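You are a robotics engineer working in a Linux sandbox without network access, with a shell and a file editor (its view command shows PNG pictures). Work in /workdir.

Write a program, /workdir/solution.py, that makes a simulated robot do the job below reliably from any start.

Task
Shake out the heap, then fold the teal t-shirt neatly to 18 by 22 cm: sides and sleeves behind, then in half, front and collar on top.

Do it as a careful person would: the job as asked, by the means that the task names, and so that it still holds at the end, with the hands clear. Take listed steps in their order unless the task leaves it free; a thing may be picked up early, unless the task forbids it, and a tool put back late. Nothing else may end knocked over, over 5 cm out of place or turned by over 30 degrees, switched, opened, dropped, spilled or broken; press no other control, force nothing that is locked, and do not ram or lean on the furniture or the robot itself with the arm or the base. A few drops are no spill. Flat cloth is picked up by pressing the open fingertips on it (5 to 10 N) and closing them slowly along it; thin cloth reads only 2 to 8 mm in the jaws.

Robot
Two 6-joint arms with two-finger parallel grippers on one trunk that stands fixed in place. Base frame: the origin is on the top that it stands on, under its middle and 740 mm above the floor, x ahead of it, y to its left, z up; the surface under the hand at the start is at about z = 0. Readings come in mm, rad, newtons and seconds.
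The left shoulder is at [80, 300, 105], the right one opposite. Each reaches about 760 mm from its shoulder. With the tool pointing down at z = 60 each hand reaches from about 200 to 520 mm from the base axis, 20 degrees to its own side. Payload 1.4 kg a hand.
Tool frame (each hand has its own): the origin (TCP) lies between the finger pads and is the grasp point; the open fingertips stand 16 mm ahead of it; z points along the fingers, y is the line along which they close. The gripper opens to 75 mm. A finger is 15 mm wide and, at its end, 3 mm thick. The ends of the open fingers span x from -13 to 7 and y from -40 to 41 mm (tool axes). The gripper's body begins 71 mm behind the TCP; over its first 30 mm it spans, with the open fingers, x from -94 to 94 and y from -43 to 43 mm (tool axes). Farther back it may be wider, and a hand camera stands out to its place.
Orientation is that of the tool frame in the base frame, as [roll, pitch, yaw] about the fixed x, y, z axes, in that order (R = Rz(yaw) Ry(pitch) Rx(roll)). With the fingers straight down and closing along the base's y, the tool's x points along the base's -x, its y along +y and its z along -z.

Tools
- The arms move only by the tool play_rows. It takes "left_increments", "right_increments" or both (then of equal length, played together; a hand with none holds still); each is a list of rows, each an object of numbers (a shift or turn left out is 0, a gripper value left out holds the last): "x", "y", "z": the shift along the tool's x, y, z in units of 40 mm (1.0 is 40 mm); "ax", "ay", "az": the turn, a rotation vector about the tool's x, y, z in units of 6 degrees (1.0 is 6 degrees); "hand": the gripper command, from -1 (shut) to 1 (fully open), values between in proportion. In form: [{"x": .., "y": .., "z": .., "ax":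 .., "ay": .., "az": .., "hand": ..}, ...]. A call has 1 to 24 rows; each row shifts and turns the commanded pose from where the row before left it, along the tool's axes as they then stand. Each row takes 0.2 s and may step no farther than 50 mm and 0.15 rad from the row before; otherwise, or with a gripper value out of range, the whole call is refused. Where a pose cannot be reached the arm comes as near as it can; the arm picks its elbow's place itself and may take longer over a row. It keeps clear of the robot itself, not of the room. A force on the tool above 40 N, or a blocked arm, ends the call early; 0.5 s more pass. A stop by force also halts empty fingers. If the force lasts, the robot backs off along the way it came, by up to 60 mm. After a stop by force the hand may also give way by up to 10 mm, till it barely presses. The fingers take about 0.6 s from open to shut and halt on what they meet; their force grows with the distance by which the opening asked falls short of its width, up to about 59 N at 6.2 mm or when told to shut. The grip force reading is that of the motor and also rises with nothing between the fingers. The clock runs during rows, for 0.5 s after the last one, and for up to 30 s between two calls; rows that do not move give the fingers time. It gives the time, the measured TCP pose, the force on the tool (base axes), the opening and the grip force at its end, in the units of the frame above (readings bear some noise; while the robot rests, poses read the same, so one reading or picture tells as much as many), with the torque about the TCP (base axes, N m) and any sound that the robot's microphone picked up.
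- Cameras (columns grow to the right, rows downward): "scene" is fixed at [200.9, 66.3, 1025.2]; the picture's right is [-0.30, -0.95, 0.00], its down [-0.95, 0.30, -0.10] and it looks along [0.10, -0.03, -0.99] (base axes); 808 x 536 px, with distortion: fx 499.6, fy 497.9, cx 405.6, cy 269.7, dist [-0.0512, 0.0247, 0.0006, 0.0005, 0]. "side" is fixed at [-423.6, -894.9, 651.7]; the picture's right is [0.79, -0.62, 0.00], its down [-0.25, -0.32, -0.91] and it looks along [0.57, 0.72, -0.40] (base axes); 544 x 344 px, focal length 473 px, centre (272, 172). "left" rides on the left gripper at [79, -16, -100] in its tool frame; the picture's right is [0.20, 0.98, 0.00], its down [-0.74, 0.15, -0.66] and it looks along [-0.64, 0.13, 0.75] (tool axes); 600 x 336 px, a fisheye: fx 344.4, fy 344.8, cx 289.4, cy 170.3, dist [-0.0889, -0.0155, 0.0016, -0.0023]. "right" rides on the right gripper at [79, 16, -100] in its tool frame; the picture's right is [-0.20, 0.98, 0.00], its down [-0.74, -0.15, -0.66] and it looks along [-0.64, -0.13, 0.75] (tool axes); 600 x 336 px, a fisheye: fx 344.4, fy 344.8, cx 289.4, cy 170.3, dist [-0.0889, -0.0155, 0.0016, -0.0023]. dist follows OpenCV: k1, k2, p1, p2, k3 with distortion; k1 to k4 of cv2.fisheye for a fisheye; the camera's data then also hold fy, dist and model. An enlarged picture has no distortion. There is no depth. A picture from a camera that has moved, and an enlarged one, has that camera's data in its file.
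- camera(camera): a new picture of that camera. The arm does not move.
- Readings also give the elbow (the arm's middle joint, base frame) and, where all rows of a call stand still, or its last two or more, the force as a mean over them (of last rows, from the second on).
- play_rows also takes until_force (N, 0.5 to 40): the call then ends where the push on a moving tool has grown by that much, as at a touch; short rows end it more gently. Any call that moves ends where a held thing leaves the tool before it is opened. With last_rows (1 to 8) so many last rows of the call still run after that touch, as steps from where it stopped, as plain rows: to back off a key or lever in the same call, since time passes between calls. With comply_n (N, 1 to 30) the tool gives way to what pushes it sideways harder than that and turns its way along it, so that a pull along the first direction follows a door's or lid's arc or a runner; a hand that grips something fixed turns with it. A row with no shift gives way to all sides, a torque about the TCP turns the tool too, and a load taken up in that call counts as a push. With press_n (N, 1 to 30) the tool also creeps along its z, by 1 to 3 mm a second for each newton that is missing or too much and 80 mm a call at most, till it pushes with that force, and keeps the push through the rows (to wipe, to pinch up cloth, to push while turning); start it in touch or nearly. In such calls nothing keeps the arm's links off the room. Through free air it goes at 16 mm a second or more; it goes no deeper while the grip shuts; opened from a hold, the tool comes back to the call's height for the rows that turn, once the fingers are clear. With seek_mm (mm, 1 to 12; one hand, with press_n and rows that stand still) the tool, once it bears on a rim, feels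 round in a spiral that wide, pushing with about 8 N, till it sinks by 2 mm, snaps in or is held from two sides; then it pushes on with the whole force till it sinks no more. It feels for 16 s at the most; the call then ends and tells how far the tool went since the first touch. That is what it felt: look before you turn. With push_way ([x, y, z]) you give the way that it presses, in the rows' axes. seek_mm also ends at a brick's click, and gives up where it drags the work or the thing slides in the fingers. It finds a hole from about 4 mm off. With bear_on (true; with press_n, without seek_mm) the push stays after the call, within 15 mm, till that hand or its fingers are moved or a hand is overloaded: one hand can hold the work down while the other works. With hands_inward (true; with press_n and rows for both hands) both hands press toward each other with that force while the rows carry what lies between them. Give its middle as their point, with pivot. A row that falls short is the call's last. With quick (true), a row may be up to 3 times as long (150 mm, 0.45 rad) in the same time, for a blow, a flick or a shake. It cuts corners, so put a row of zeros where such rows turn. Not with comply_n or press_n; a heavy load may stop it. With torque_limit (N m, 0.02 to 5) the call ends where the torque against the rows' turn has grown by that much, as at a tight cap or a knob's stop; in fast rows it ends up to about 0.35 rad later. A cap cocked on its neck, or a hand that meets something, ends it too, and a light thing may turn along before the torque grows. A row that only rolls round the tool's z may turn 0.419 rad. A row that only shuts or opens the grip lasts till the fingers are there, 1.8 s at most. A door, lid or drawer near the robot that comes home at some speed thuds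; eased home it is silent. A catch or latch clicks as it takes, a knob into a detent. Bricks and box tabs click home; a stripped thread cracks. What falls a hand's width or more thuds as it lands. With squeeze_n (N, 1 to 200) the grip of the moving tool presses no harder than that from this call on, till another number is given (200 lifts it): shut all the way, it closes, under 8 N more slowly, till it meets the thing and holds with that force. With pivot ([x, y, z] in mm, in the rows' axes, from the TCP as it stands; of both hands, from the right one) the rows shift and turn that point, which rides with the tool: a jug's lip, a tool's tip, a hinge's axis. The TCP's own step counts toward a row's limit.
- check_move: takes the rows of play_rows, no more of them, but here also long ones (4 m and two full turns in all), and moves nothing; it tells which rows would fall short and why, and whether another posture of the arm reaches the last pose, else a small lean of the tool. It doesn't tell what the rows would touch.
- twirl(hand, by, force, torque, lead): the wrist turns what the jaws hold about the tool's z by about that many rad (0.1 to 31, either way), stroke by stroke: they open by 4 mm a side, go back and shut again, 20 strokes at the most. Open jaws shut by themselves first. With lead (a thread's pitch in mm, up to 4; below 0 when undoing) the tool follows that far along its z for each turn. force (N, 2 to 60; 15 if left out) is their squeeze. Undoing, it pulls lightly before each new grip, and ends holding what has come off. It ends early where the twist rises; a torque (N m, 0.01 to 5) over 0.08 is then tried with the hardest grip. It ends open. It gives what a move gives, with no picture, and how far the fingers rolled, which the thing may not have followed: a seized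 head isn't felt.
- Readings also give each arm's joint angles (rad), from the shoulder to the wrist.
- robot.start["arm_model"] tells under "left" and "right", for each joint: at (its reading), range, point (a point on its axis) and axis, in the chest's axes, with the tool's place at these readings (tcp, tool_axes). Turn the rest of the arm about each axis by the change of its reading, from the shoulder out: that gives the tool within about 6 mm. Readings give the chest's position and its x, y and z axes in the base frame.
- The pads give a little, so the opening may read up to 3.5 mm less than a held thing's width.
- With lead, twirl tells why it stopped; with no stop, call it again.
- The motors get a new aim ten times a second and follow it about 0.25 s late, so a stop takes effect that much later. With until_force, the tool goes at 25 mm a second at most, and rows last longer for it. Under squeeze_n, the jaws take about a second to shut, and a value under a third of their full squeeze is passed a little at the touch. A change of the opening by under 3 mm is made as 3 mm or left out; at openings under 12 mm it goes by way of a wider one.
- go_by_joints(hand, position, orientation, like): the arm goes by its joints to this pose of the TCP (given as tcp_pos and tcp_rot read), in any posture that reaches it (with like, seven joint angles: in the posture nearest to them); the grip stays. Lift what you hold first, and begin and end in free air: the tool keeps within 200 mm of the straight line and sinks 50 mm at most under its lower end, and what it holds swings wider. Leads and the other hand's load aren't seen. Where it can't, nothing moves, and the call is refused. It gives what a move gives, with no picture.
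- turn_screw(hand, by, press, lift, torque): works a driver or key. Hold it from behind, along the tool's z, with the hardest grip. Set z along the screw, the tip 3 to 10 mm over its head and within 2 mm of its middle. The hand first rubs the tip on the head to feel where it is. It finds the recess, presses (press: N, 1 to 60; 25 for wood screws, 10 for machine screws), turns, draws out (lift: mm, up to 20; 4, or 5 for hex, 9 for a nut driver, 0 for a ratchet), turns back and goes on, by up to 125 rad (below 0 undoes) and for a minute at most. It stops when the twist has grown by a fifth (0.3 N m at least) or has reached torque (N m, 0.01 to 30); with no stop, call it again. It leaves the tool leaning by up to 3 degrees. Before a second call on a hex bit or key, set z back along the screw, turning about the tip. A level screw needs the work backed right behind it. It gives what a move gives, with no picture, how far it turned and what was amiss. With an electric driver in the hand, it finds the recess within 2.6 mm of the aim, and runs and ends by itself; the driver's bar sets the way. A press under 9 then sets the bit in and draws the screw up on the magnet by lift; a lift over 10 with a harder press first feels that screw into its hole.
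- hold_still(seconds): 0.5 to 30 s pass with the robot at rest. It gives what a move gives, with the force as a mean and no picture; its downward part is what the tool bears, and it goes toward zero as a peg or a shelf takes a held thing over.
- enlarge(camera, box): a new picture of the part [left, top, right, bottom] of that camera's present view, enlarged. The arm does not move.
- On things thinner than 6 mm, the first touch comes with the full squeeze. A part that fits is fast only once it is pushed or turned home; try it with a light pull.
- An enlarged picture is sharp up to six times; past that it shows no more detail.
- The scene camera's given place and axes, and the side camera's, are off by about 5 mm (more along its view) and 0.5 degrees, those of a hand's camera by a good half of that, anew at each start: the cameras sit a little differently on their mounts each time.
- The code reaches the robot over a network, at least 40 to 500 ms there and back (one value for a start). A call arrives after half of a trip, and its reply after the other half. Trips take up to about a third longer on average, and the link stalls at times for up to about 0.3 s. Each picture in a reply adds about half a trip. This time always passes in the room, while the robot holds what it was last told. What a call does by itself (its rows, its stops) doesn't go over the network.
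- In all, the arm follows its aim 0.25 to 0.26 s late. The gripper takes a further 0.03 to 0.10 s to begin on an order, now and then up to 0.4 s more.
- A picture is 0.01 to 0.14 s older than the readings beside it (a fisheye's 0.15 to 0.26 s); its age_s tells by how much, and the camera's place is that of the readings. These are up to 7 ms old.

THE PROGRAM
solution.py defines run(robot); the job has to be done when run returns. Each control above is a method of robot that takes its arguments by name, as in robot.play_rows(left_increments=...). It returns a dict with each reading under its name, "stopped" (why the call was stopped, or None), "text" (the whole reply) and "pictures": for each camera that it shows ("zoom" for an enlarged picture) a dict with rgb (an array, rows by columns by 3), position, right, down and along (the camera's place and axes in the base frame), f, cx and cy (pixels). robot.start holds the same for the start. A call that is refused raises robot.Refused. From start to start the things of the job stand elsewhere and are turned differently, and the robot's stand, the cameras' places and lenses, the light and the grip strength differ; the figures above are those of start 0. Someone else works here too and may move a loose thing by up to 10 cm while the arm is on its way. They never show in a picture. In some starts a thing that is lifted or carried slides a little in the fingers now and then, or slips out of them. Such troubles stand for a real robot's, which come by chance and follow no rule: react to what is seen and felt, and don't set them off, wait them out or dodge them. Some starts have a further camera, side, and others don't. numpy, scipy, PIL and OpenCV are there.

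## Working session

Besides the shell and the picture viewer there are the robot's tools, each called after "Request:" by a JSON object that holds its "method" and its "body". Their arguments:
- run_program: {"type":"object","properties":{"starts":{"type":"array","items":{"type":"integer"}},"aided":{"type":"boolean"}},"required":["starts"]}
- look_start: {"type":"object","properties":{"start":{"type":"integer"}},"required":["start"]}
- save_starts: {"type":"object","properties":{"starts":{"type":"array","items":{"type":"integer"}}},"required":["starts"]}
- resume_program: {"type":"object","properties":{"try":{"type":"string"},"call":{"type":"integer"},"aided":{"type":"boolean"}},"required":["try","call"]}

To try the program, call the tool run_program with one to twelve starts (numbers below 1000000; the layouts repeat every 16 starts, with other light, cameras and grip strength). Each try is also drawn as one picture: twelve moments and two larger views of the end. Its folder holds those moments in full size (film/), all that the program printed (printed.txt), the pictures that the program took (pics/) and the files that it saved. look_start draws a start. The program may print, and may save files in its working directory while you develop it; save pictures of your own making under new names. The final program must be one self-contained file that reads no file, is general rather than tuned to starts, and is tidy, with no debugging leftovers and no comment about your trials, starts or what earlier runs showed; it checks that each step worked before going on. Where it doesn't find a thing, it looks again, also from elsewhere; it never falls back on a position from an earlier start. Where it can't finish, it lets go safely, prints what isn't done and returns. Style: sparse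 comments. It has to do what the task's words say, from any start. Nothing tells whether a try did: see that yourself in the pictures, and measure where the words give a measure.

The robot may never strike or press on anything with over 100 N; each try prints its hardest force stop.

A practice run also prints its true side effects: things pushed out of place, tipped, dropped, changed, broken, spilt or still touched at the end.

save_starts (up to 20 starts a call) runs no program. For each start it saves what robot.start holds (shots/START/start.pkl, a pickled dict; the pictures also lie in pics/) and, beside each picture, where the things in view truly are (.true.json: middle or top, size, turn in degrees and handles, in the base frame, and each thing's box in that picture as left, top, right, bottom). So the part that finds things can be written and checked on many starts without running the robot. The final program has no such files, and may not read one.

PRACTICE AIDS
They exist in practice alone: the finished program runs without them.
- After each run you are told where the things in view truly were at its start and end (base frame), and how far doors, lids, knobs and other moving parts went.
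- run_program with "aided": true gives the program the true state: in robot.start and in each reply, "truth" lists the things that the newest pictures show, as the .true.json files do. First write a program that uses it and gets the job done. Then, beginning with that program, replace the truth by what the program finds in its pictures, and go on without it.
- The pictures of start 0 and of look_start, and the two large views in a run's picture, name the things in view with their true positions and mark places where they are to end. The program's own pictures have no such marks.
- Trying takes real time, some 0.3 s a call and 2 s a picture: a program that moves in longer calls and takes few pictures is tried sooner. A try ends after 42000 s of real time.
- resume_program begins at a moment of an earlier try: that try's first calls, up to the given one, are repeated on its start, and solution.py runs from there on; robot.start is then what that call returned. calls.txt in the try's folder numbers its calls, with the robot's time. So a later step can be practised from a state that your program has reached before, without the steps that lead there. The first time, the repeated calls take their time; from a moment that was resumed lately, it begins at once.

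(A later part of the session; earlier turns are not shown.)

```bash
cd /workdir && cut -c1-260 runs/039_start210/log.txt | tail -60; echo ------; cut -c1-260 runs/039_start178/log.txt | tail -40
```

```text
    ? arms apart (-10, 'row', 1, 'balls', 5, 5)
   ! ['left hand out of reach, approached as far as the arm can: row 2 (row 2: the arm would meet the other arm; short by 25.0 mm and 0.0 rad)']
#94 [144.7|3925] let_go l [287  54  85] e[0 0 0] F[-2  1 -2] o59.6 f0 t0 | r [308 -71 100] e[  0  -1 -10] F[ 2 -2 -1] o59.8 f0 t-1
    ? arms apart (-4, 'row', 0, 'balls', 5, 5)
#95 [145.6|3926] give_up_hold l [287  54  85] e[0 0 0] F[-1  2 -2] o59.6 f0 t0 | r [308 -71 100] e[  0  -1 -10] F[ 1 -2 -1] o59.8 f0 t-1
    ? arms apart (-10, 'row', 0, 'balls', 5, 5)
   ! ['left hand out of reach, approached as far as the arm can: row 1 (row 1: the arm would meet the other arm; short by 24.0 mm and 0.0 rad)']
#96 [146.4|3928] survey l [287  54  86] e[0 0 0] F[-1  2 -1] o59.6 f0 t0 | r [309 -71 100] e[  0  -1 -10] F[ 1 -1  0] o59.8 f0 t-1
setback: a move fell short
    ? arms apart (-10, 'row', 1, 'balls', 5, 5)
   ! ['left hand out of reach, approached as far as the arm can: row 2 (row 2: the arm would meet the other arm; short by 24.0 mm and 0.0 rad)']
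#97 [147.4|3931] let_go l [287  54  86] e[0 0 0] F[ 0  2 -1] o59.6 f0 t0 | r [309 -71 100] e[  0  -1 -10] F[ 2 -1 -1] o59.8 f0 t-1
setback: a move fell short
    ? arms apart (-10, 'row', 1, 'balls', 5, 5)
   ! ['left hand out of reach, approached as far as the arm can: row 2 (row 2: the arm would meet the other arm; short by 25.0 mm and 0.0 rad)']
#98 [148.5|3935] let_go l [287  53  86] e[0 0 0] F[-1  1 -2] o59.6 f0 t0 | r [309 -71 100] e[  0  -1 -10] F[ 1 -1 -1] o59.8 f0 t-1
    ? arms apart (-5, 'row', 0, 'balls', 5, 5)
#99 [149.3|3937] give_up_hold l [287  53  86] e[0 0 0] F[ 0  1 -2] o59.6 f0 t0 | r [309 -71 100] e[  0  -1 -10] F[ 1 -2  0] o59.8 f0 t-1
    ? arms apart (-10, 'row', 1, 'balls', 5, 5)
   ! ['left hand out of reach, approached as far as the arm can: row 2 (row 2: the arm would meet the other arm; short by 24.0 mm and 0.0 rad)']
#100 [150.3|3939] let_go l [287  53  86] e[0 0 0] F[-1  1 -2] o59.6 f0 t0 | r [309 -71 100] e[  0  -1 -10] F[ 1 -1 -1] o59.8 f0 t-1
    ? arms apart (-5, 'row', 0, 'balls', 5, 5)
#101 [151.2|3941] give_up_hold l [287  53  86] e[0 0 0] F[-1  0 -2] o59.6 f0 t0 | r [309 -71 100] e[  0  -1 -10] F[ 1 -1  0] o59.8 f0 t-1
    ? arms apart (-10, 'row', 0, 'balls', 5, 5)
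   ! ['left hand out of reach, approached as far as the arm can: row 1 (row 1: the arm would meet the other arm; short by 25.0 mm and 0.0 rad)']
#102 [152.0|3943] survey l [287  53  86] e[0 0 0] F[ 0  2 -2] o59.6 f0 t0 | r [309 -71 100] e[  0  -1 -10] F[ 2 -1  0] o59.8 f0 t-1
setback: a move fell short
    ? arms apart (-10, 'row', 1, 'balls', 5, 5)
   ! ['left hand out of reach, approached as far as the arm can: row 2 (row 2: the arm would meet the other arm; short by 23.0 mm and 0.0 rad)']
#103 [153.1|3945] let_go l [287  53  86] e[0 0 0] F[-1  1 -2] o59.6 f0 t0 | r [309 -71 100] e[  0  -1 -10] F[ 1 -2 -1] o59.8 f0 t-1
setback: a move fell short
    ? arms apart (-10, 'row', 1, 'balls', 5, 5)
   ! ['left hand out of reach, approached as far as the arm can: row 2 (row 2: the arm would meet the other arm; short by 24.0 mm and 0.0 rad)']
#104 [154.2|3948] let_go l [287  53  86] e[0 0 0] F[-1  1 -2] o59.6 f0 t0 | r [309 -71 100] e[  0  -1 -10] F[ 1 -2  0] o59.8 f0 t-1
    ? arms apart (-5, 'row', 0, 'balls', 5, 5)
#105 [155.0|3950] give_up_hold l [287  53  87] e[0 0 0] F[ 0  1 -2] o59.8 f0 t0 | r [309 -71 100] e[  0  -1 -10] F[ 2 -1  0] o59.9 f0 t-1
    ? arms apart (-10, 'row', 1, 'balls', 5, 5)
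   ! ['left hand out of reach, approached as far as the arm can: row 2 (row 2: the arm would meet the other arm; short by 23.0 mm and 0.0 rad)']
#106 [156.1|3952] let_go l [287  53  87] e[0 0 0] F[-1  1 -2] o59.6 f0 t0 | r [309 -71 101] e[ 0 -1 -9] F[ 1 -2 -1] o59.8 f0 t-1
    ? arms apart (-5, 'row', 0, 'balls', 5, 5)
#107 [156.9|3955] give_up_hold l [287  53  87] e[0 0 0] F[-2  2 -2] o59.6 f0 t0 | r [309 -71 101] e[ 0 -1 -9] F[ 2 -2 -1] o59.8 f0 t-1
    ? arms apart (-10, 'row', 0, 'balls', 5, 5)
   ! ['left hand out of reach, approached as far as the arm can: row 1 (row 1: the arm would meet the other arm; short by 23.0 mm and 0.0 rad)']
#108 [157.8|3957] survey l [287  53  87] e[0 0 0] F[ 0  2 -2] o59.6 f0 t0 | r [309 -71 101] e[ 0 -1 -9] F[ 2 -2 -1] o59.8 f0 t-1
setback: a move fell short
    ? arms apart (-10, 'row', 1, 'balls', 5, 5)
   ! ['left hand out of reach, approached as far as the arm can: row 2 (row 2: the arm would meet the other arm; short by 23.0 mm and 0.0 rad)']
#109 [158.8|3960] let_go l [287  53  87] e[0 0 0] F[ 0  1 -2] o59.6 f0 t0 | r [309 -71 101] e[ 1 -1 -9] F[ 1 -2  0] o59.8 f0 t-1
setback: a move fell short
    ? arms apart (-10, 'row', 1, 'balls', 5, 5)
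   ! ['left hand out of reach, approached as far as the arm can: row 2 (row 2: the arm would meet the other arm; short by 24.0 mm and 0.0 rad)']
#110 [159.9|3963] let_go l [287  53  87] e[0 0 0] F[-1  0 -1] o59.6 f0 t0 | r [309 -71 101] e[ 1 -1 -9] F[ 1 -2 -1] o59.8 f0 t-1
    ? arms apart (-5, 'row', 0, 'balls', 5, 5)
#111 [160.7|3966] give_up_hold l [287  53  87] e[0 0 0] F[-1  2 -2] o59.6 f0 t0 | r [309 -71 101] e[ 1 -1 -9] F[ 0 -2  0] o59.8 f0 t-1
    ? arms apart (-10, 'row', 1, 'balls', 5, 5)
   ! ['left hand out of reach, approached as far as the arm can: row 2 (row 2: the arm would meet the other arm; short by 24.0 mm and 0.0 rad)']
#112 [161.8|3970] let_go l [287  53  87] e[0 0 0] F[ 0  1 -2] o59.6 f0 t0 | r [309 -71 101] e[ 1 -1 -9] F[ 0 -2  0] o59.8 f0 t-1
    ? arms apart (-5, 'row', 0, 'balls', 5, 5)
#113 [162.6|3972] give_up_hold l [287  53  87] e[0 0 0] F[ 0  1 -2] o59.6 f0 t0 | r [309 -71 101] e[ 1 -1 -9] F[ 2 -1  0] o59.8 f0 t-1
Not done: the shirt is not properly shaken out, nor folded at its sides, nor folded in half.
------
#17 [38.0|1357] grasp l [183 124  85] e[-4  3  0] F[0 1 0] o40.1 f0 t-0
#18 [39.4|1402] grasp l [187 118   4] e[-2 -4 11] F[-1 -1  9] o39.8 f0 t-0
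#19 [40.6|1445] grasp l [189 119   4] e[ 0 -3 11] F[ 0  1 10] o3.1 f59 t-0
#20 [43.5|1560] spread l [248 213 467] e[ 3 -2 -3] F[ 0  0 -2] o2.9 f59 t0 | r [ 242 -221  477] e[-3 -6  7] F[-1  2  3] o1.7 f59 t0
#21 [44.3|1584] spread l [248 227 468] e[ 3 -4 -2] F[ 0 -1 -1] o2.9 f59 t0 | r [ 245 -233  470] e[ 0 -2  0] F[ 1  1 -2] o1.7 f59 t0
#22 [45.4|1614] spread l [249 243 468] e[ 4 -4 -2] F[ 0 -3 -1] o2.9 f59 t-0 | r [ 245 -245  471] e[0 2 1] F[-1  2 -4] o1.9 f59 t0
#23 [49.8|1746] spread l [469 229  60] e[-1 -5  0] F[-6  0 -2] o2.9 f60 t-0 | r [ 467 -237   58] e[-3 -3 -2] F[-5 -2 -2] o1.7 f59 t2
#24    v04_spread area 72648 print 1098 open 0.49 top 79.0 [[455, -243, 49], [335, -9, 21], [456, 231, 67], [268, -100, 2], [356, 143, 2]]
#25 [51.6|1812] spread l [352 234  74] e[ 2  0 -1] F[4 0 1] o2.9 f59 t-0 | r [ 351 -234   74] e[ 1  0 -1] F[3 1 0] o1.7 f59 t1
fit 0.7568947 0
#26 [53.5|1891] regrip r [ 400 -299  172] e[0 1 2] F[-2  0 -3] o60.2 f0 t-0
#27    v05_regrip area 2314 print 0 open 0.11 top 93.0 [[371, 108, -391], [400, 238, -242], [339, 239, 82], [429, 255, -371], [364, 252, -115]]
#28 [54.7|1943] regrip r [ 400 -300  172] e[0 0 2] F[-1  0  0] o60.2 f0 t-0
#29    v06_regrip area 0 print 0 open 0.1 top 93.0 [[362, 144, -399], [359, 272, -232], [339, 239, 82], [435, 271, -368], [366, 282, -118]]
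Traceback (most recent call last):
  File "solution.py", line 1187, in run
    try: experiment(Spy(robot))
         ~~~~~~~~~~^^^^^^^^^^^^
  File "solution.py", line 1191, in experiment
    full_run(robot)
    ~~~~~~~~^^^^^^^
  File "solution.py", line 1080, in run
    stage()
    ~~~~~^^
  File "solution.py", line 797, in shake_out
    self.spread()
    ~~~~~~~~~~~^^
  File "solution.py", line 902, in spread
    self.regrip(view, hands)
    ~~~~~~~~~~~^^^^^^^^^^^^^
  File "solution.py", line 916, in regrip
    target = min(view.hanging_corners(*hands), key=lambda corner: np.linalg.norm(corner[0] - place))
                 ~~~~~~~~~~~~~~~~~~~~^^^^^^^^
  File "solution.py", line 463, in hanging_corners
    return self.corners(merit - 300 * (depth < 0.55 * depth.max()), 10)
                                                      ~~~~~~~~~^^
ValueError: zero-size array to reduction operation maximum which has no identity
```

```bash
cd /workdir && cut -c1-260 runs/039_start139/log.txt | sed -n '/v19/,/v22/p'; echo; cut -c1-300 runs/039_start140/log.txt | sed -n '/v10/,$p'
```

```text
#104    v19_fold_in_half area 62913 print 0 open 0.44 top 53.0 [[66, -41, 15], [63, 34, 16], [399, 18, 19], [336, -43, 28], [478, -11, 2]]
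frame [60.17 23.97] [ 1.   -0.08] 431.30977910641593
   side left [68. 70. 71. 73. 75. 77. 77. 77. 76. 75. 76. 77. 78. 78. 77. 77. 76.]
   side right [69. 70. 71. 73. 73. 71. 73. 75. 77. 77. 77. 77. 77. 78. 77. 74. 71.]
#106    v20_take_strip area 62904 print 0 open 0.44 top 53.0 [[66, -41, 15], [63, 34, 16], [399, 18, 19], [336, -43, 28], [478, -11, 2]]
frame [60.17 23.96] [ 1.   -0.08] 431.3081573995376
   side left [68. 70. 71. 73. 75. 77. 77. 77. 76. 75. 76. 77. 78. 78. 77. 77. 76.]
   side right [69. 70. 71. 73. 73. 71. 73. 76. 77. 77. 77. 77. 78. 78. 77. 74. 71.]
    pinch left [474.22  55.31] closing 41 fingers [ 0.34 -0.4  -0.85]
    pinch right [463.83 -74.27] closing 131 fingers [ 0.4   0.34 -0.85]
#108 [237.6|5517] grasp l [473  60  64] e[-1  4  4] F[-4  1  0] o36.2 f0 t0 | r [461 -80  61] e[-2 -6  1] F[-1 -1 -1] o35.7 f0 t-0
#110 [239.5|5529] grasp l [482  48  19] e[ 9 -5 26] F[1 0 8] o36.5 f0 t1 | r [468 -71   4] e[ 6  0 11] F[-2 -2  2] o35.7 f0 t-1
#111 [241.1|5550] grasp l [481  42  20] e[  8 -10  27] F[-1  2  8] o0.0 f40 t0 | r [472 -67   3] e[10  4 18] F[0 0 3] o2.3 f57 t-1
#112 [242.9|5573] grasp l [470  49  18] e[ 1 -1 25] F[-3  1 11] o35.7 f0 t-3 | r [465 -70  13] e[ 3  0 10] F[0 0 3] o2.3 f57 t-0
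#113 [244.5|5595] grasp l [479  49  17] e[ 9 -1 24] F[0 2 8] o0.0 f43 t-2
#114 [246.3|5619] grasp l [470  47  17] e[ 4  0 24] F[-1  2 10] o35.7 f0 t-1 | r [463 -71  11] e[ 1 -1  8] F[1 1 2] o2.3 f57 t-0
#115 [247.7|5639] grasp l [477  48  17] e[11  1 24] F[0 1 9] o0.0 f44 t0
#116 [248.9|5655] grasp l [466  54  25] e[ 0  7 -8] F[-2  0 -1] o0.0 f44 t-1 | r [458 -74  30] e[ -3  -3 -13] F[ 1  1 -3] o2.3 f57 t0
setback: the left hand caught no cloth
#117 [251.9|5680] let_go l [290 410 166] e[0 0 1] F[-2  0 -1] o75.1 f0 t-0 | r [ 290 -408  165] e[0 2 0] F[1 0 0] o74.8 f0 t0
#118    v21_take_strip area 63168 print 0 open 0.44 top 52.0 [[78, -39, 15], [74, 34, 17], [410, 8, 20], [344, -53, 25], [487, -28, 2]]
frame [71.24 29.01] [ 0.99 -0.12] 433.83233534735496
   side left [66. 68. 70. 72. 75. 77. 79. 79. 79. 79. 79. 78. 78. 77. 74. 74. 71.]
   side right [73. 72. 72. 72. 72. 71. 72. 75. 77. 77. 77. 78. 79. 80. 80. 78. 70.]
    pinch left [487.37  38.82] closing 38 fingers [ 0.38 -0.45 -0.81]
    pinch right [455.32 -88.31] closing 128 fingers [ 0.42  0.33 -0.85]
#120 [254.9|5688] grasp l [482  42  62] e[-5  4  2] F[-3  2 -1] o36.0 f0 t2 | r [451 -91  62] e[-4 -3  2] F[-3 -2  0] o35.7 f0 t-0
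#122 [256.8|5700] grasp l [493  34  21] e[ 6 -5 28] F[-2  3  9] o35.7 f0 t2 | r [458 -87   4] e[ 2  1 11] F[ 0 -1  1] o35.7 f0 t-0
#123 [258.1|5724] grasp l [495  26  23] e[  8 -12  30] F[0 1 6] o1.7 f57 t2 | r [463 -84   3] e[ 8  4 18] F[0 0 3] o2.9 f56 t-0
   ! ['the left forearm leant on something, up to 11 N', 'stopped in row 7 (left hand): the arm was blocked; the commanded pose is now the measured one']
#124 [260.6|5766] fold_in_half l [487  30  70] e[0 0 0] F[1 0 0] o1.7 f57 t0 | r [464 -83  82] e[0 0 0] F[0 0 0] o2.9 f56 t0
setback: a move ended early: stopped in row 7 (left hand): the arm was blocked; the commanded pose is now the measured one
   ! ['the left forearm leant on something, up to 4 N']
#125 [261.6|5781] give_up_hold l [486  29  62] e[ 0 -1  2] F[ 2 -2  1] o1.7 f57 t0 | r [464 -83  66] e[0 0 6] F[1 1 2] o2.9 f57 t0
#126 [264.8|5808] let_go l [292 410 164] e[ 2  0 -1] F[-2 -1 -1] o74.8 f0 t-0 | r [ 287 -408  164] e[-3  2 -1] F[-1  0  0] o74.8 f0 t0
#129    v22_take_hold area 64237 print 0 open 0.45 top 49.0 [[98, -28, 15], [101, 43, 16], [434, -8, 19], [368, -73, 24], [512, -47, 2]]

#48    v10_fold_side area 132327 print 0 open 0.87 top 35.0 [[89, -165, 2], [86, 139, 2], [377, 163, 1], [384, -126, 1], [495, 16, 2]]
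frame [90.93 -2.18] [1.   0.04] 416.3705958134874
   side left [152. 155. 155. 156. 156. 157. 158. 159. 160. 174. 193. 188. 187. 189. 174. 128.]
   side right [146. 151. 155. 158. 160. 160. 161. 163. 163. 202. 191. 185. 181. 178. 158. 108.]
   sidefold 17 False [('left', 291, 172, 36), ('right', 45, 139, 42)]
    pinch left [374.92 192.72] closing 51 fingers [ 0.16 -0.1  -0.98]
    pinch right [130.16 146.77] closing 94 fingers [-0.28 -0.06 -0.96]
#51 [121.8|3542] grasp l [371 197  60] e[-4  5  0] F[-2  0 -1] o35.5 f0 t1 | r [134 144  59] e[ 3 -2 -1] F[-2 -5 -1] o35.9 f0 t5
#53 [124.2|3566] grasp l [378 191   6] e[ 4  1 13] F[ 1  0 10] o35.5 f0 t2 | r [127 148  14] e[ 1  0 21] F[-1 -6  4] o35.9 f0 t-1
#54 [125.9|3613] grasp l [377 188   6] e[ 3 -2 13] F[0 0 6] o3.0 f51 t1 | r [128 149  14] e[ 1  2 21] F[ 0 -3  5] o3.0 f51 t-0
#55 [128.7|3693] fold_side l [376  48  28] e[-4  2  3] F[-2  4 -1] o3.0 f51 t5 | r [133  44  28] e[2 2 0] F[1 2 1] o3.0 f51 t43
#56    v11_fold_side area 61542 print 0 open 0.67 top 51.0 [[76, -156, 2], [141, 72, 39], [394, 48, 13], [383, -125, 1], [493, 19, 2]]
   held crease [89. 79. 80. 80. 80. 80. 80. 79. 80. 74.] from [ 23.  46.  70.  94. 118. 142. 169. 190. 217. 280.] opp (array([ 27.,  51., 219., 239.]), array([-2.,  0.,  3.,  2.])) line [86, 86] draw False {'left': array([36.32, 25.  ]), 'right': array([42.7, 28. ])}
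#57 [133.3|3791] fold_side l [289 411 165] e[-1  1  0] F[-2 -2 -2] o74.7 f0 t1 | r [ 291 -408  165] e[1 2 0] F[-3  1 -3] o75.1 f0 t0
#58    v12_fold_side area 99824 print 0 open 0.67 top 46.0 [[76, -157, 2], [145, 87, 27], [395, 48, 12], [383, -125, 1], [493, 19, 2]]
frame [81.   -2.02] [1.   0.04] 424.7234241805219
   side left [89. 88. 90. 78. 78. 78. 78. 77. 77. 77. 77. 77. 77. 77. 75. 73.]
   sidefold 17 False [('right', 299, 170, 46), ('left', 45, 136, 48)]
    pinch right [ 388.58 -169.7 ] closing 134 fingers [ 0.15  0.11 -0.98]
    pinch left [ 132.41 -143.38] closing 91 fingers [-0.29  0.07 -0.95]
#61 [138.5|3804] grasp l [ 136 -142   62] e[4 2 2] F[-1  6 -2] o35.9 f0 t-2 | r [ 386 -173   61] e[-2 -4  1] F[-4 -2  0] o35.9 f0 t-1
#63 [140.9|3822] grasp l [ 130 -144   12] e[ 2  0 19] F[-2  6  1] o35.5 f0 t3 | r [ 392 -169    6] e[ 4 -2 13] F[0 0 8] o35.9 f0 t-2
#64 [143.2|3885] grasp l [ 130 -146   11] e[ 2 -2 18] F[2 0 4] o3.0 f51 t3 | r [ 391 -167    5] e[ 3  0 12] F[0 0 4] o1.9 f51 t-1
#65 [146.2|3967] fold_side l [127 -50  27] e[ 3 -1 -1] F[ 0 -2  0] o3.0 f51 t-42 | r [377 -38  28] e[-5 -3  3] F[-4 -4 -1] o1.9 f51 t-5
#66    v13_fold_side area 38238 print 16 open 0.47 top 46.0 [[71, -53, 15], [148, 86, 26], [394, 42, 12], [392, -74, 14], [492, 12, 2]]
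   held crease [84. 83. 83. 78. 81. 84. 85. 87. 88. 89.] from [ 27.  50.  74.  95. 123. 147. 171. 195. 219. 241.] opp (array([ 27.,  49.,  70., 172.]), array([ 3.,  3.,  0., 96.])) line [90, 93] draw False {'right': array([46.65, 25.  ]), 'left': array([48.53, 28.  ])}
#67 [151.0|4081] fold_side l [291 407 164] e[ 1 -3 -1] F[-3 -1 -3] o75.1 f0 t-0 | r [ 290 -410  163] e[ 0  0 -2] F[-2  2 -2] o74.7 f0 t-1
#68    v14_fold_in_half area 69790 print 47 open 0.48 top 46.0 [[72, -39, 14], [145, 94, 10], [395, 43, 12], [393, -73, 15], [492, 12, 2]]
frame [78.2  -5.27] [1.   0.02] 425.11317857934074
   side left [94. 99. 99. 82. 82. 82. 81. 82. 81. 82. 82. 83. 83. 83. 82. 80.]
   side right [85. 86. 82. 81. 82. 82. 83. 82. 82. 81. 80. 81. 83. 86. 85. 86.]
#70    v15_take_strip area 69788 print 48 open 0.48 top 46.0 [[72, -39, 14], [145, 94, 10], [395, 43, 12], [393, -73, 15], [492, 12, 2]]
frame [78.13 -5.32] [1.   0.02] 425.1871335180505
   side left [94. 99. 99. 82. 82. 82. 81. 82. 82. 82. 82. 83. 83. 83. 82. 81.]
   side right [85. 86. 82. 81. 82. 82. 83. 82. 82. 81. 79. 81. 83. 86. 85. 86.]
    pinch left [482.46  76.16] closing 46 fingers [ 0.38 -0.37 -0.85]
    pinch right [483.05 -53.85] closing 136 fingers [ 0.37  0.38 -0.85]
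#72 [156.7|4100] grasp l [479  80  63] e[-3  4  3] F[ 1 -1  1] o35.9 f0 t0 | r [482 -56  61] e[-1 -2  1] F[ 0 -1  1] o35.5 f0 t0
#74 [159.2|4121] grasp l [490  72  13] e[ 9 -2 20] F[-1  1  5] o35.9 f0 t1 | r [493 -48  15] e[10  5 22] F[0 0 6] o35.5 f0 t-1
#75 [160.9|4163] grasp l [489  70  13] e[ 8 -4 20] F[-2 -1  4] o1.9 f51 t0 | r [491 -47  14] e[ 9  6 21] F[0 1 4] o0.7 f50 t-1
#76 [162.9|4217] grasp l [484  72  14] e[ 3 -2 11] F[1 0 2] o1.9 f51 t-0 | r [488 -44  14] e[ 8  6 21] F[2 0 6] o35.9 f0 t3
#77 [164.6|4264] grasp r [486 -42  14] e[ 6  8 21] F[0 0 4] o2.6 f51 t4
#78 [167.1|4331] fold_in_half l [507  71  82] e[ -2  -1 -10] F[-2  1 -2] o1.9 f51 t-0 | r [508 -39  91] e[-2  3 -1] F[-2 -1 -2] o2.6 f51 t5
#79    v16_fold_in_half area 72743 print 19 open 0.45 top 99.0 [[135, -50, 12], [204, 78, 8], [449, 34, 29], [441, -74, 66], [532, 15, 63]]
frame [133.02 -24.76] [1.   0.05] 428.0
   side left [ 90.  98. 104.  82.  82.  82.  81.  81.  81.  81.  81.  83.  83.  86.  90.  95.]
   side right [82. 82. 82. 82. 84. 85. 85. 84. 83. 83. 82. 81. 81. 81. 82. 82.]
   halffold ((-70, 26, 8), -10) {'left': array([409.,  77.]), 'right': array([407., -33.])}
#81 [172.9|4480] fold_in_half l [154  46  26] e[ 4 -8  8] F[ 1 -1  2] o1.9 f51 t8 | r [166 -47  28] e[ 8 10 10] F[2 1 3] o2.2 f51 t-8
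#82 [179.0|4633] withdraw l [154  47  24] e[ 3 -6  6] F[ 1 -1  2] o21.8 f0 t8 | r [164 -48  26] e[7 8 8] F[1 2 1] o22.6 f0 t-8
#83 [180.4|4672] withdraw l [133  47  20] e[ 4 -5  5] F[ 2 -1  0] o21.8 f0 t7 | r [144 -49  23] e[8 9 8] F[1 2 3] o22.6 f0 t-8
#84 [182.2|4718] withdraw l [132  76  82] e[ 2  2 -3] F[-1  1 -2] o21.8 f0 t1 | r [139 -82  80] e[ 1 -2 -5] F[-1  1 -3] o22.6 f0 t-1
#85 [184.2|4732] withdraw l [230 222 120] e[0 2 0] F[-2  1 -3] o21.8 f0 t0 | r [ 230 -221  118] e[ 0 -1 -2] F[-2 -1 -2] o22.6 f0 t-0
#86 [186.2|4737] survey l [289 411 164] e[-1  1 -1] F[ 0 -1 -1] o75.1 f0 t0 | r [ 289 -411  164] e[-1 -1 -1] F[-1  1 -3] o75.1 f0 t-1
#87    v17_check_packet area 30246 print 1853 open 0.24 top 48.0 [[99, -46, 14], [164, 79, 11], [224, 17, 25], [218, -94, 10], [141, -9, 31]]
folded 195.0 210.0 0.9200976800976801 5985 100.0
The shirt is shaken out and folded.
```

```bash
cd /workdir && python3 dev/top.py /tmp/a.png 4 runs/039_start140/v10*.pkl runs/039_start140/v11*.pkl runs/039_start140/v12*.pkl runs/039_start140/v13*.pkl runs/039_start140/v14*.pkl runs/039_start140/v17*.pkl runs/039_start139/v19*.pkl runs/039_start139/v21*.pkl
```

```text
<string>:387: RuntimeWarning: All-NaN slice encountered
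<string>:389: RuntimeWarning: All-NaN slice encountered
```

View /tmp/a.png

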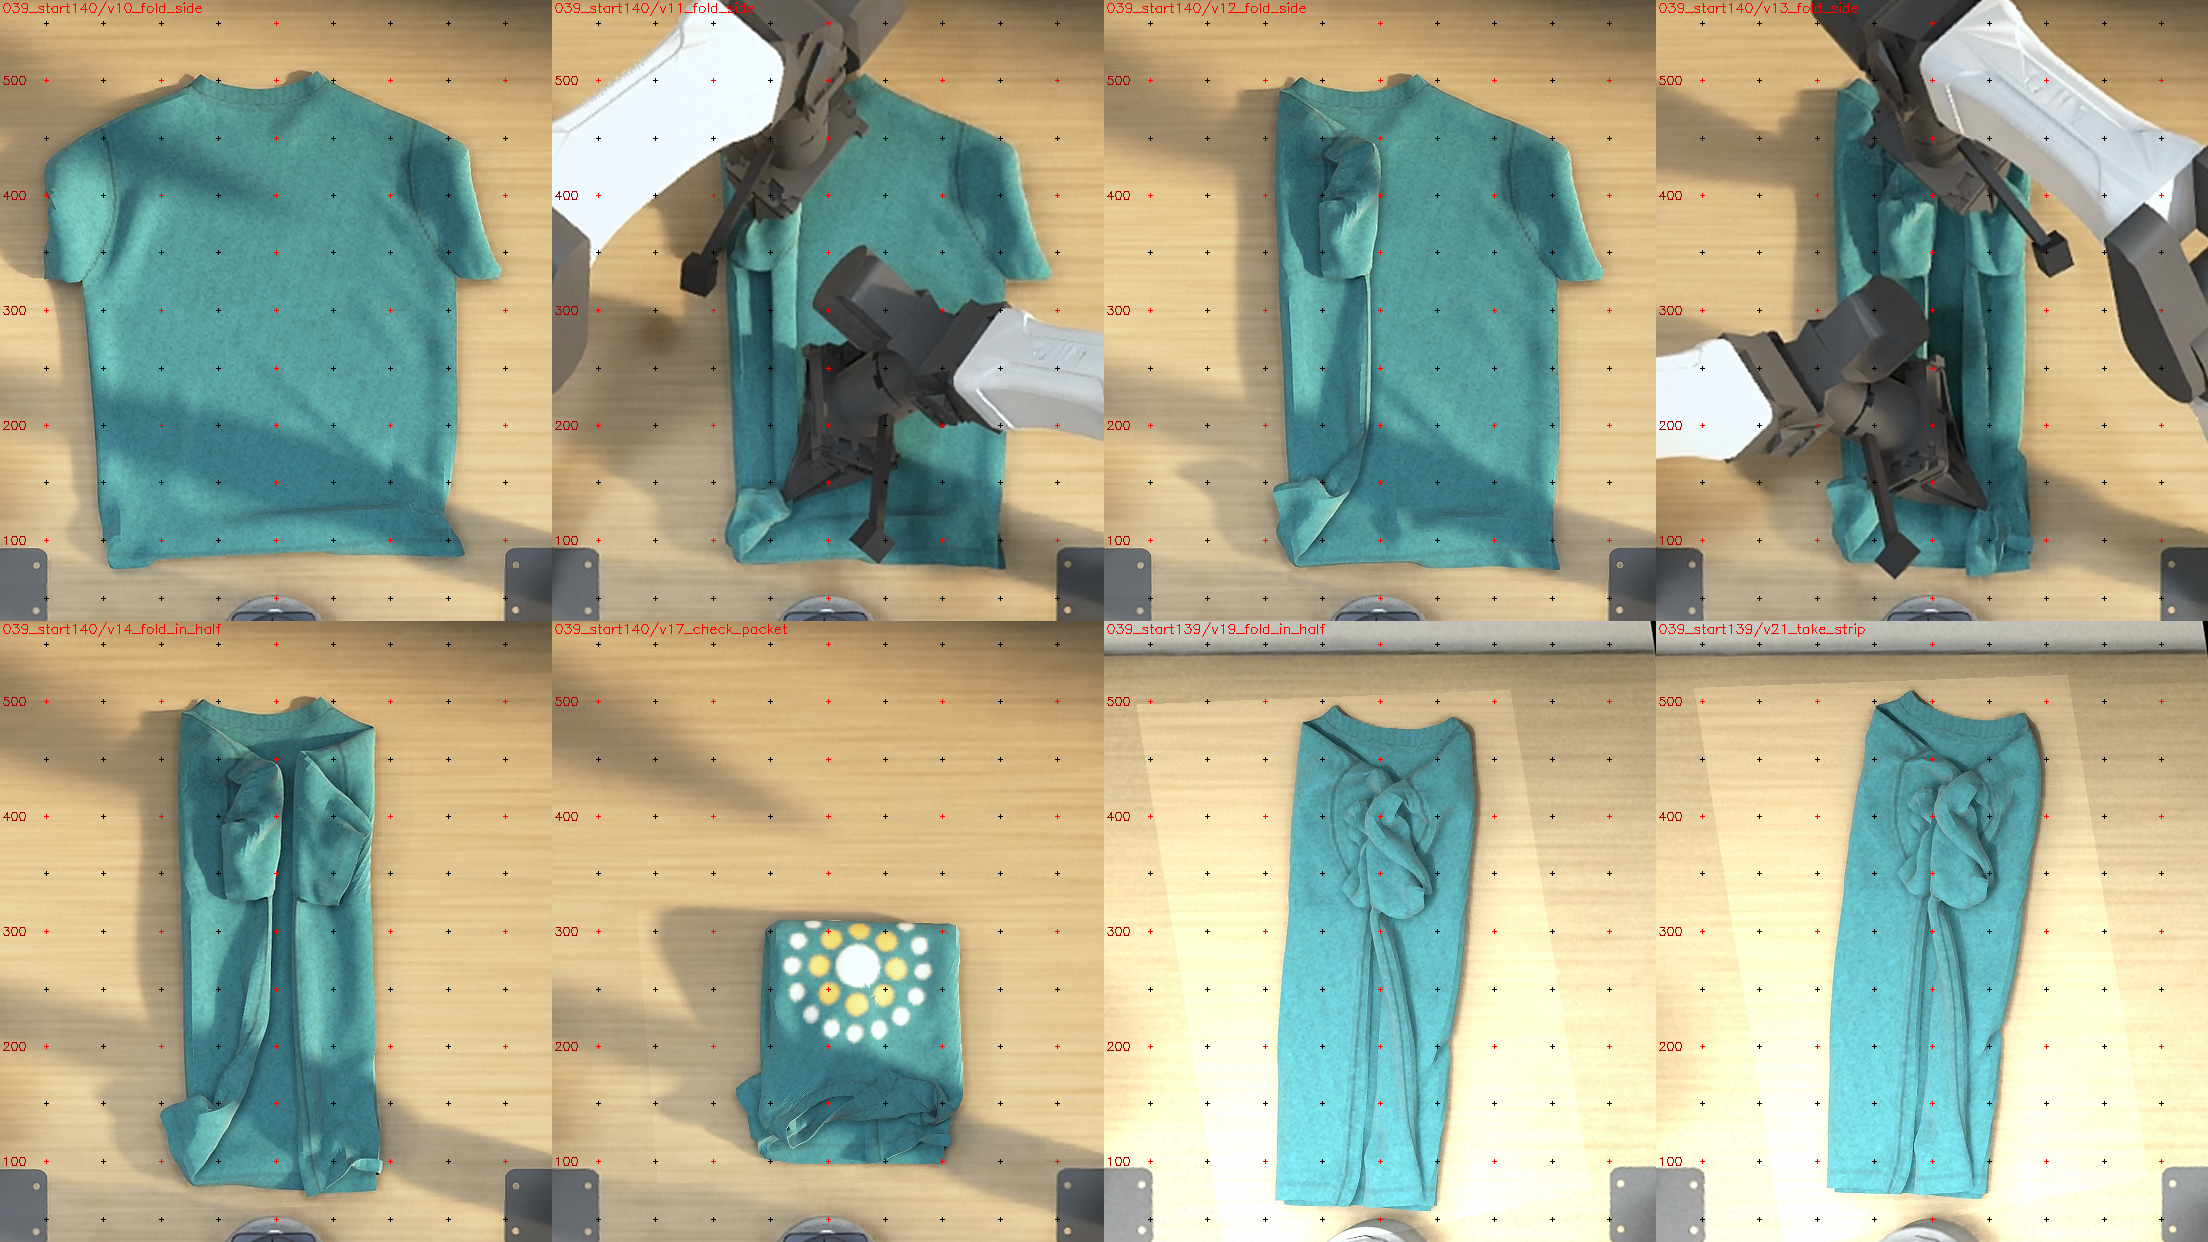

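```bash
cd /workdir && for d in runs/039_* runs/038_* runs/036_*; do echo "== $d"; grep -E "sidefold|held crease" $d/log.txt | sed -E 's/from \[[^]]*\]//; s/array//g' | cut -c1-250; grep -A3 -E "v[0-9]+_fold_in_half" $d/log.txt | grep "side " | head -2; grep -E "halffold" -A1 $d/log.txt | grep -v "^--" | tail -2 | cut -c1-200; done
```

```text
== runs/039_start138
   sidefold 17 False [('left', 297, 183, 24), ('right', 45, 135, 47)]
   held crease [78. 80. 81. 81. 80. 80. 79. 81. 74. 56.]  opp (([171., 195., 219., 243.]), ([  4.,   4.,   4., -32.])) line [86, 86] draw False {'left': ([24.67, 25.  ]), 'right': ([47.36, 28.  ])}
   sidefold 17 False [('right', 305, 172, 44), ('left', 45, 127, 39)]
   held crease [89. 87. 84. 81. 81. 81. 82. 83.]  opp (([ 24., 216., 239.]), ([22.,  5.,  6.])) line [90, 93] draw False {'right': ([44.67, 25.  ]), 'left': ([39.44, 28.  ])}
   side left [72. 74. 77. 77. 77. 77. 77. 79. 81. 82. 80. 81. 80. 82. 81. 79. 77.]
   side right [84. 83. 80. 75. 77. 77. 78. 78. 79. 79. 80. 80. 83. 83. 84. 84. 83.]
   halffold ((-70, 26, 8), -10) {'left': array([405.,  63.]), 'right': array([408., -51.])}
    ? arms apart (13, 'row', 18, 'balls', 5, 5)
== runs/039_start139
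   sidefold 17 False [('left', 302, 185, 22), ('right', 45, 135, 47)]
   held crease [97. 95. 96. 96. 96. 98. 98. 96. 94. 93. 92.]  opp (([126., 153., 172., 197., 221.]), ([5., 4., 4., 4., 4.])) line [86, 86] draw True {'left': ([14.14, 25.  ]), 'right': ([47.47, 28.  ])}
   sidefold 17 False [('right', 303, 173, 37), ('left', 45, 136, 35)]
   held crease [59. 59. 47. 15.  4. 74. 76.]  opp (([ 27.,  47., 202., 232.]), ([14., 13.,  8.,  7.])) line [87, 81] draw False {'right': ([37.28, 25.  ]), 'left': ([35.27, 28.  ])}
   side left [68. 70. 71. 73. 75. 77. 77. 77. 76. 75. 76. 77. 78. 78. 77. 77. 76.]
   side right [69. 70. 71. 73. 73. 71. 73. 75. 77. 77. 77. 77. 77. 78. 77. 74. 71.]
== runs/039_start140
   sidefold 17 False [('left', 291, 172, 36), ('right', 45, 139, 42)]
   held crease [89. 79. 80. 80. 80. 80. 80. 79. 80. 74.]  opp (([ 27.,  51., 219., 239.]), ([-2.,  0.,  3.,  2.])) line [86, 86] draw False {'left': ([36.32, 25.  ]), 'right': ([42.7, 28. ])}
   sidefold 17 False [('right', 299, 170, 46), ('left', 45, 136, 48)]
   held crease [84. 83. 83. 78. 81. 84. 85. 87. 88. 89.]  opp (([ 27.,  49.,  70., 172.]), ([ 3.,  3.,  0., 96.])) line [90, 93] draw False {'right': ([46.65, 25.  ]), 'left': ([48.53, 28.  ])}
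   side left [94. 99. 99. 82. 82. 82. 81. 82. 81. 82. 82. 83. 83. 83. 82. 80.]
   side right [85. 86. 82. 81. 82. 82. 83. 82. 82. 81. 80. 81. 83. 86. 85. 86.]
   halffold ((-70, 26, 8), -10) {'left': array([409.,  77.]), 'right': array([407., -33.])}
#81 [172.9|4480] fold_in_half l [154  46  26] e[ 4 -8  8] F[ 1 -1  2] o1.9 f51 t8 | r [166 -47  28] e[ 8 10 10] F[2 1 3] o2.2 f51 t-8
== runs/039_start141
== runs/039_start142
   sidefold 17 False [('left', 305, 202, 3), ('right', 45, 140, 42)]
   held crease [96. 96. 95. 95. 95. 95. 95.]  opp (([ 28.,  47., 182., 202., 226.]), ([21., 22., 15., 15., 13.])) line [86, 86] draw False {'left': ([ 3.8, 25. ]), 'right': ([42.03, 28.  ])}
   sidefold 17 False [('right', 311, 168, 48), ('left', 45, 138, 50)]
   held crease [79. 78. 78. 82. 84. 84. 86. 86. 87. 86. 78.]  opp (([ 27.,  51., 213., 233.]), ([7., 7., 4., 4.])) line [90, 96] draw False {'right': ([48.65, 25.  ]), 'left': ([50.44, 28.  ])}
   side left [76. 77. 77. 79. 80. 81. 81. 82. 82. 82. 82. 83. 82. 83. 84. 82. 76.]
   side right [74. 73. 76. 79. 81. 82. 83. 83. 83. 82. 82. 82. 82. 83. 84. 84. 78.]
   halffold ((-70, 26, 8), -10) {'left': array([408.,  61.]), 'right': array([403., -54.])}
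#81 [131.8|3889] fold_in_half l [149  76  28] e[ 5 -8 10] F[1 0 3] o2.3 f60 t8 | r [142 -27  26] e[3 5 8] F[2 0 2] o2.5 f60 t-7
== runs/039_start143
   sidefold 17 False [('left', 305, 173, 35), ('right', 45, 136, 46)]
   held crease [86. 86. 88. 89. 91. 92. 93. 93. 92.]  opp (([ 28.,  51.,  76., 226.]), ([1., 2., 2., 5.])) line [86, 86] draw False {'left': ([35.33, 25.  ]), 'right': ([46.43, 28.  ])}
   sidefold 17 False [('right', 307, 165, 42), ('left', 45, 138, 47)]
   held crease [89. 89. 90. 91. 91. 88. 93. 94. 93. 93. 92.]  opp (([ 26.,  52.,  74., 212., 234.]), ([2., 2., 2., 6., 6.])) line [86, 87] draw False {'right': ([42.98, 25.  ]), 'left': ([47.22, 28.  ])}
   side left [86. 86. 87. 89. 89. 90. 90. 91. 90. 89. 88. 88. 89. 89. 88. 87. 86.]
   side right [85. 87. 89. 91. 91. 91. 90. 90. 89. 88. 87. 87. 88. 90. 88. 83. 80.]
   halffold ((-55, 28, 0), -10) {'left': array([407.,  71.]), 'right': array([406., -42.])}
#83 [139.8|4043] fold_in_half l [148  36  25] e[ 5 -6  7] F[ 0 -2  2] o2.2 f50 t-1 | r [163 -63  23] e[5 7 5] F[2 2 2] o2.2 f50 t0
== runs/039_start144
   sidefold 17 False [('left', 306, 195, 12), ('right', 45, 140, 42)]
   held crease [92. 91. 91. 89. 88. 87. 87. 85.]  opp (([147., 171., 195., 219., 244.]), ([ 11.,  11.,  10.,  10., -17.])) line [86, 86] draw False {'left': ([12.19, 25.  ]), 'right': ([42.45, 28.  ])}
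   sidefold 17 False [('right', 310, 172, 44), ('left', 45, 139, 52)]
   held crease [87. 86. 86. 87. 87. 87.]  opp (([ 28.,  48., 202., 223.]), ([23., 22.,  9.,  8.])) line [90, 94] draw False {'right': ([44.5, 25. ]), 'left': ([52.04, 28.  ])}
   side left [78. 79. 80. 79. 79. 79. 78. 78. 78. 77. 78. 78. 79. 79. 79. 78. 77.]
   side right [79. 79. 79. 79. 79. 79. 79. 78. 78. 77. 76. 77. 79. 80. 82. 80. 79.]
   halffold ((-70, 26, 8), -10) {'left': array([409.,  64.]), 'right': array([408., -52.])}
   ! ["right hand out of reach, approached as far as the arm can: row 16 (row 16: the arm would meet the robot's body; short by 8.0 mm and 0.017 rad)"]
== runs/039_start147
   sidefold 17 False [('left', 302, 178, 30), ('right', 45, 140, 42)]
   held crease [87. 85. 85. 84. 84. 84. 83. 83. 82. 53.]  opp (([ 28., 190., 214., 238.]), ([10.,  6.,  6.,  4.])) line [86, 86] draw False {'left': ([30.15, 25.  ]), 'right': ([42.56, 28.  ])}
   sidefold 17 False [('right', 311, 179, 36), ('left', 45, 138, 50)]
   held crease [94. 93. 93. 91. 91. 91. 89. 87. 87.]  opp (([ 24., 197., 223.]), ([47.,  8.,  7.])) line [90, 93] draw False {'right': ([36.64, 25.  ]), 'left': ([50.12, 28.  ])}
   side left [81. 80. 80. 80. 80. 80. 79. 80. 79. 79. 79. 79. 78. 78. 77. 74. 72.]
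   side right [80. 80. 81. 80. 81. 81. 80. 79. 78. 77. 76. 77. 78. 79. 80. 80. 77.]
   halffold ((-70, 26, 8), -10) {'left': array([409.,  55.]), 'right': array([403., -56.])}
#79 [148.8|4305] fold_in_half l [123  32  28] e[ 3 -7 10] F[2 0 1] o2.6 f51 t7 | r [137 -67  25] e[4 5 7] F[0 1 2] o1.9 f51 t-8
== runs/039_start149
   sidefold 17 False [('left', 300, 165, 43), ('right', 45, 134, 46)]
   held crease [69. 70. 71. 72. 73. 74. 77. 79.]  opp (([141., 165., 189., 213., 238.]), ([  5.,   6.,   6.,   6., -19.])) line [86, 86] draw False {'left': ([43.13, 25.  ]), 'right': ([46.53, 28.  ])}
   sidefold 17 False [('left', 305, 165, 43), ('right', 45, 138, 43)]
   held crease [94. 94. 93. 92. 92. 93. 93. 92.]  opp (([141., 165., 189., 213., 237.]), ([5., 5., 5., 6., 5.])) line [86, 86] draw False {'left': ([43.34, 25.  ]), 'right': ([43.88, 28.  ])}
   sidefold 17 False [('right', 306, 184, 31), ('left', 45, 137, 35)]
   held crease [84. 83. 82. 80. 82.]  opp (([ 26., 178., 202., 226.]), ([31., 10., 10., 10.])) line [90, 81] draw False {'right': ([31.98, 25.  ]), 'left': ([35.56, 28.  ])}
   side left [78. 80. 81. 82. 83. 85. 85. 84. 83. 82. 82. 82. 84. 83. 84. 84.]
   side right [83. 82. 80. 79. 81. 82. 82. 83. 82. 82. 82. 81. 83. 85. 85. 87.]
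   halffold ((-70, 26, 8), -10) {'left': array([408.,  65.]), 'right': array([405., -50.])}
    ? arms apart (13, 'row', 18, 'balls', 5, 5)
== runs/039_start178
== runs/039_start194
   sidefold 17 False [('left', 299, 158, 30), ('right', 45, 140, 42)]
   held crease [60. 59. 58. 59. 58. 57. 57.]  opp (([160., 180., 208., 229.]), ([144.,   5.,   6.,   6.])) line [76, 86] draw False {'left': ([30.77, 25.  ]), 'right': ([42.1, 28. ])}
== runs/039_start210
   sidefold 17 False [('left', 297, 156, 31), ('right', 45, 141, 41)]
   held crease [60. 60. 60. 60. 61. 63. 64.]  opp (([178., 202., 226.]), ([-2., -1.,  0.])) line [76, 86] draw False {'left': ([31.99, 25.  ]), 'right': ([41.45, 28.  ])}
   sidefold 17 False [('right', 271, 196, -1), ('left', 45, 140, 52)]
   held crease [89. 86. 85. 86. 80. 84.]  opp (([ 26., 163., 185., 208., 237.]), ([46.,  7.,  8.,  8.,  8.])) line [80, 96] draw False {'right': ([-1.58, 25.  ]), 'left': ([52.6, 28. ])}
   side left [ 78.  79.  79.  78.  79.  79.  79.  79.  79.  79.  82.  87.  94. 104.]
   side right [ 79.  79.  79.  79.  78.  77.  79.  80.  80.  80.  79.  84. 100. 102.]
== runs/038_start114
   side left [84. 81. 73. 76. 79. 81. 82. 84. 86. 89. 90. 89. 89. 99. 79. 51.]
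   side right [ 74.  76.  76.  78.  80.  81.  84.  85.  86.  86.  84.  83.  97.  95.  82. -45.]
   halffold ((-70, 26, 8), -10) {'left': (np.float64(275.6065162713487), np.float64(70.67913944495618)), 'right': (np.float64(274.2049274192835), np.float64(-44.25532293968038))}
#39 [180.2|752] move l [272  64  24] e[ 1 -1  6] F[ 2 -1  2] o2.4 f58 t7 | r [304 -40  34] e[17  9 16] F[1 1 4] o1.9 f59 t-8
== runs/036_start137
   halffold ((-55, 28, 0), -10) {'left': (np.float64(414.7303796810313), np.float64(68.27112660521334)), 'right': (np.float64(406.65135577640353), np.float64(-44.47542638331273))}
    ? arms apart (-2, 'row', 23, 'balls', 5, 5)
```

```bash
cd /workdir && python3 dev/top.py /tmp/a.png 4 $(for s in 138 142 143 144 147 149 140; do ls runs/039_start$s/v*check*.pkl; done) $(ls runs/038_start114/v*check*.pkl) 2>/dev/null
```

```text
(no output)
```

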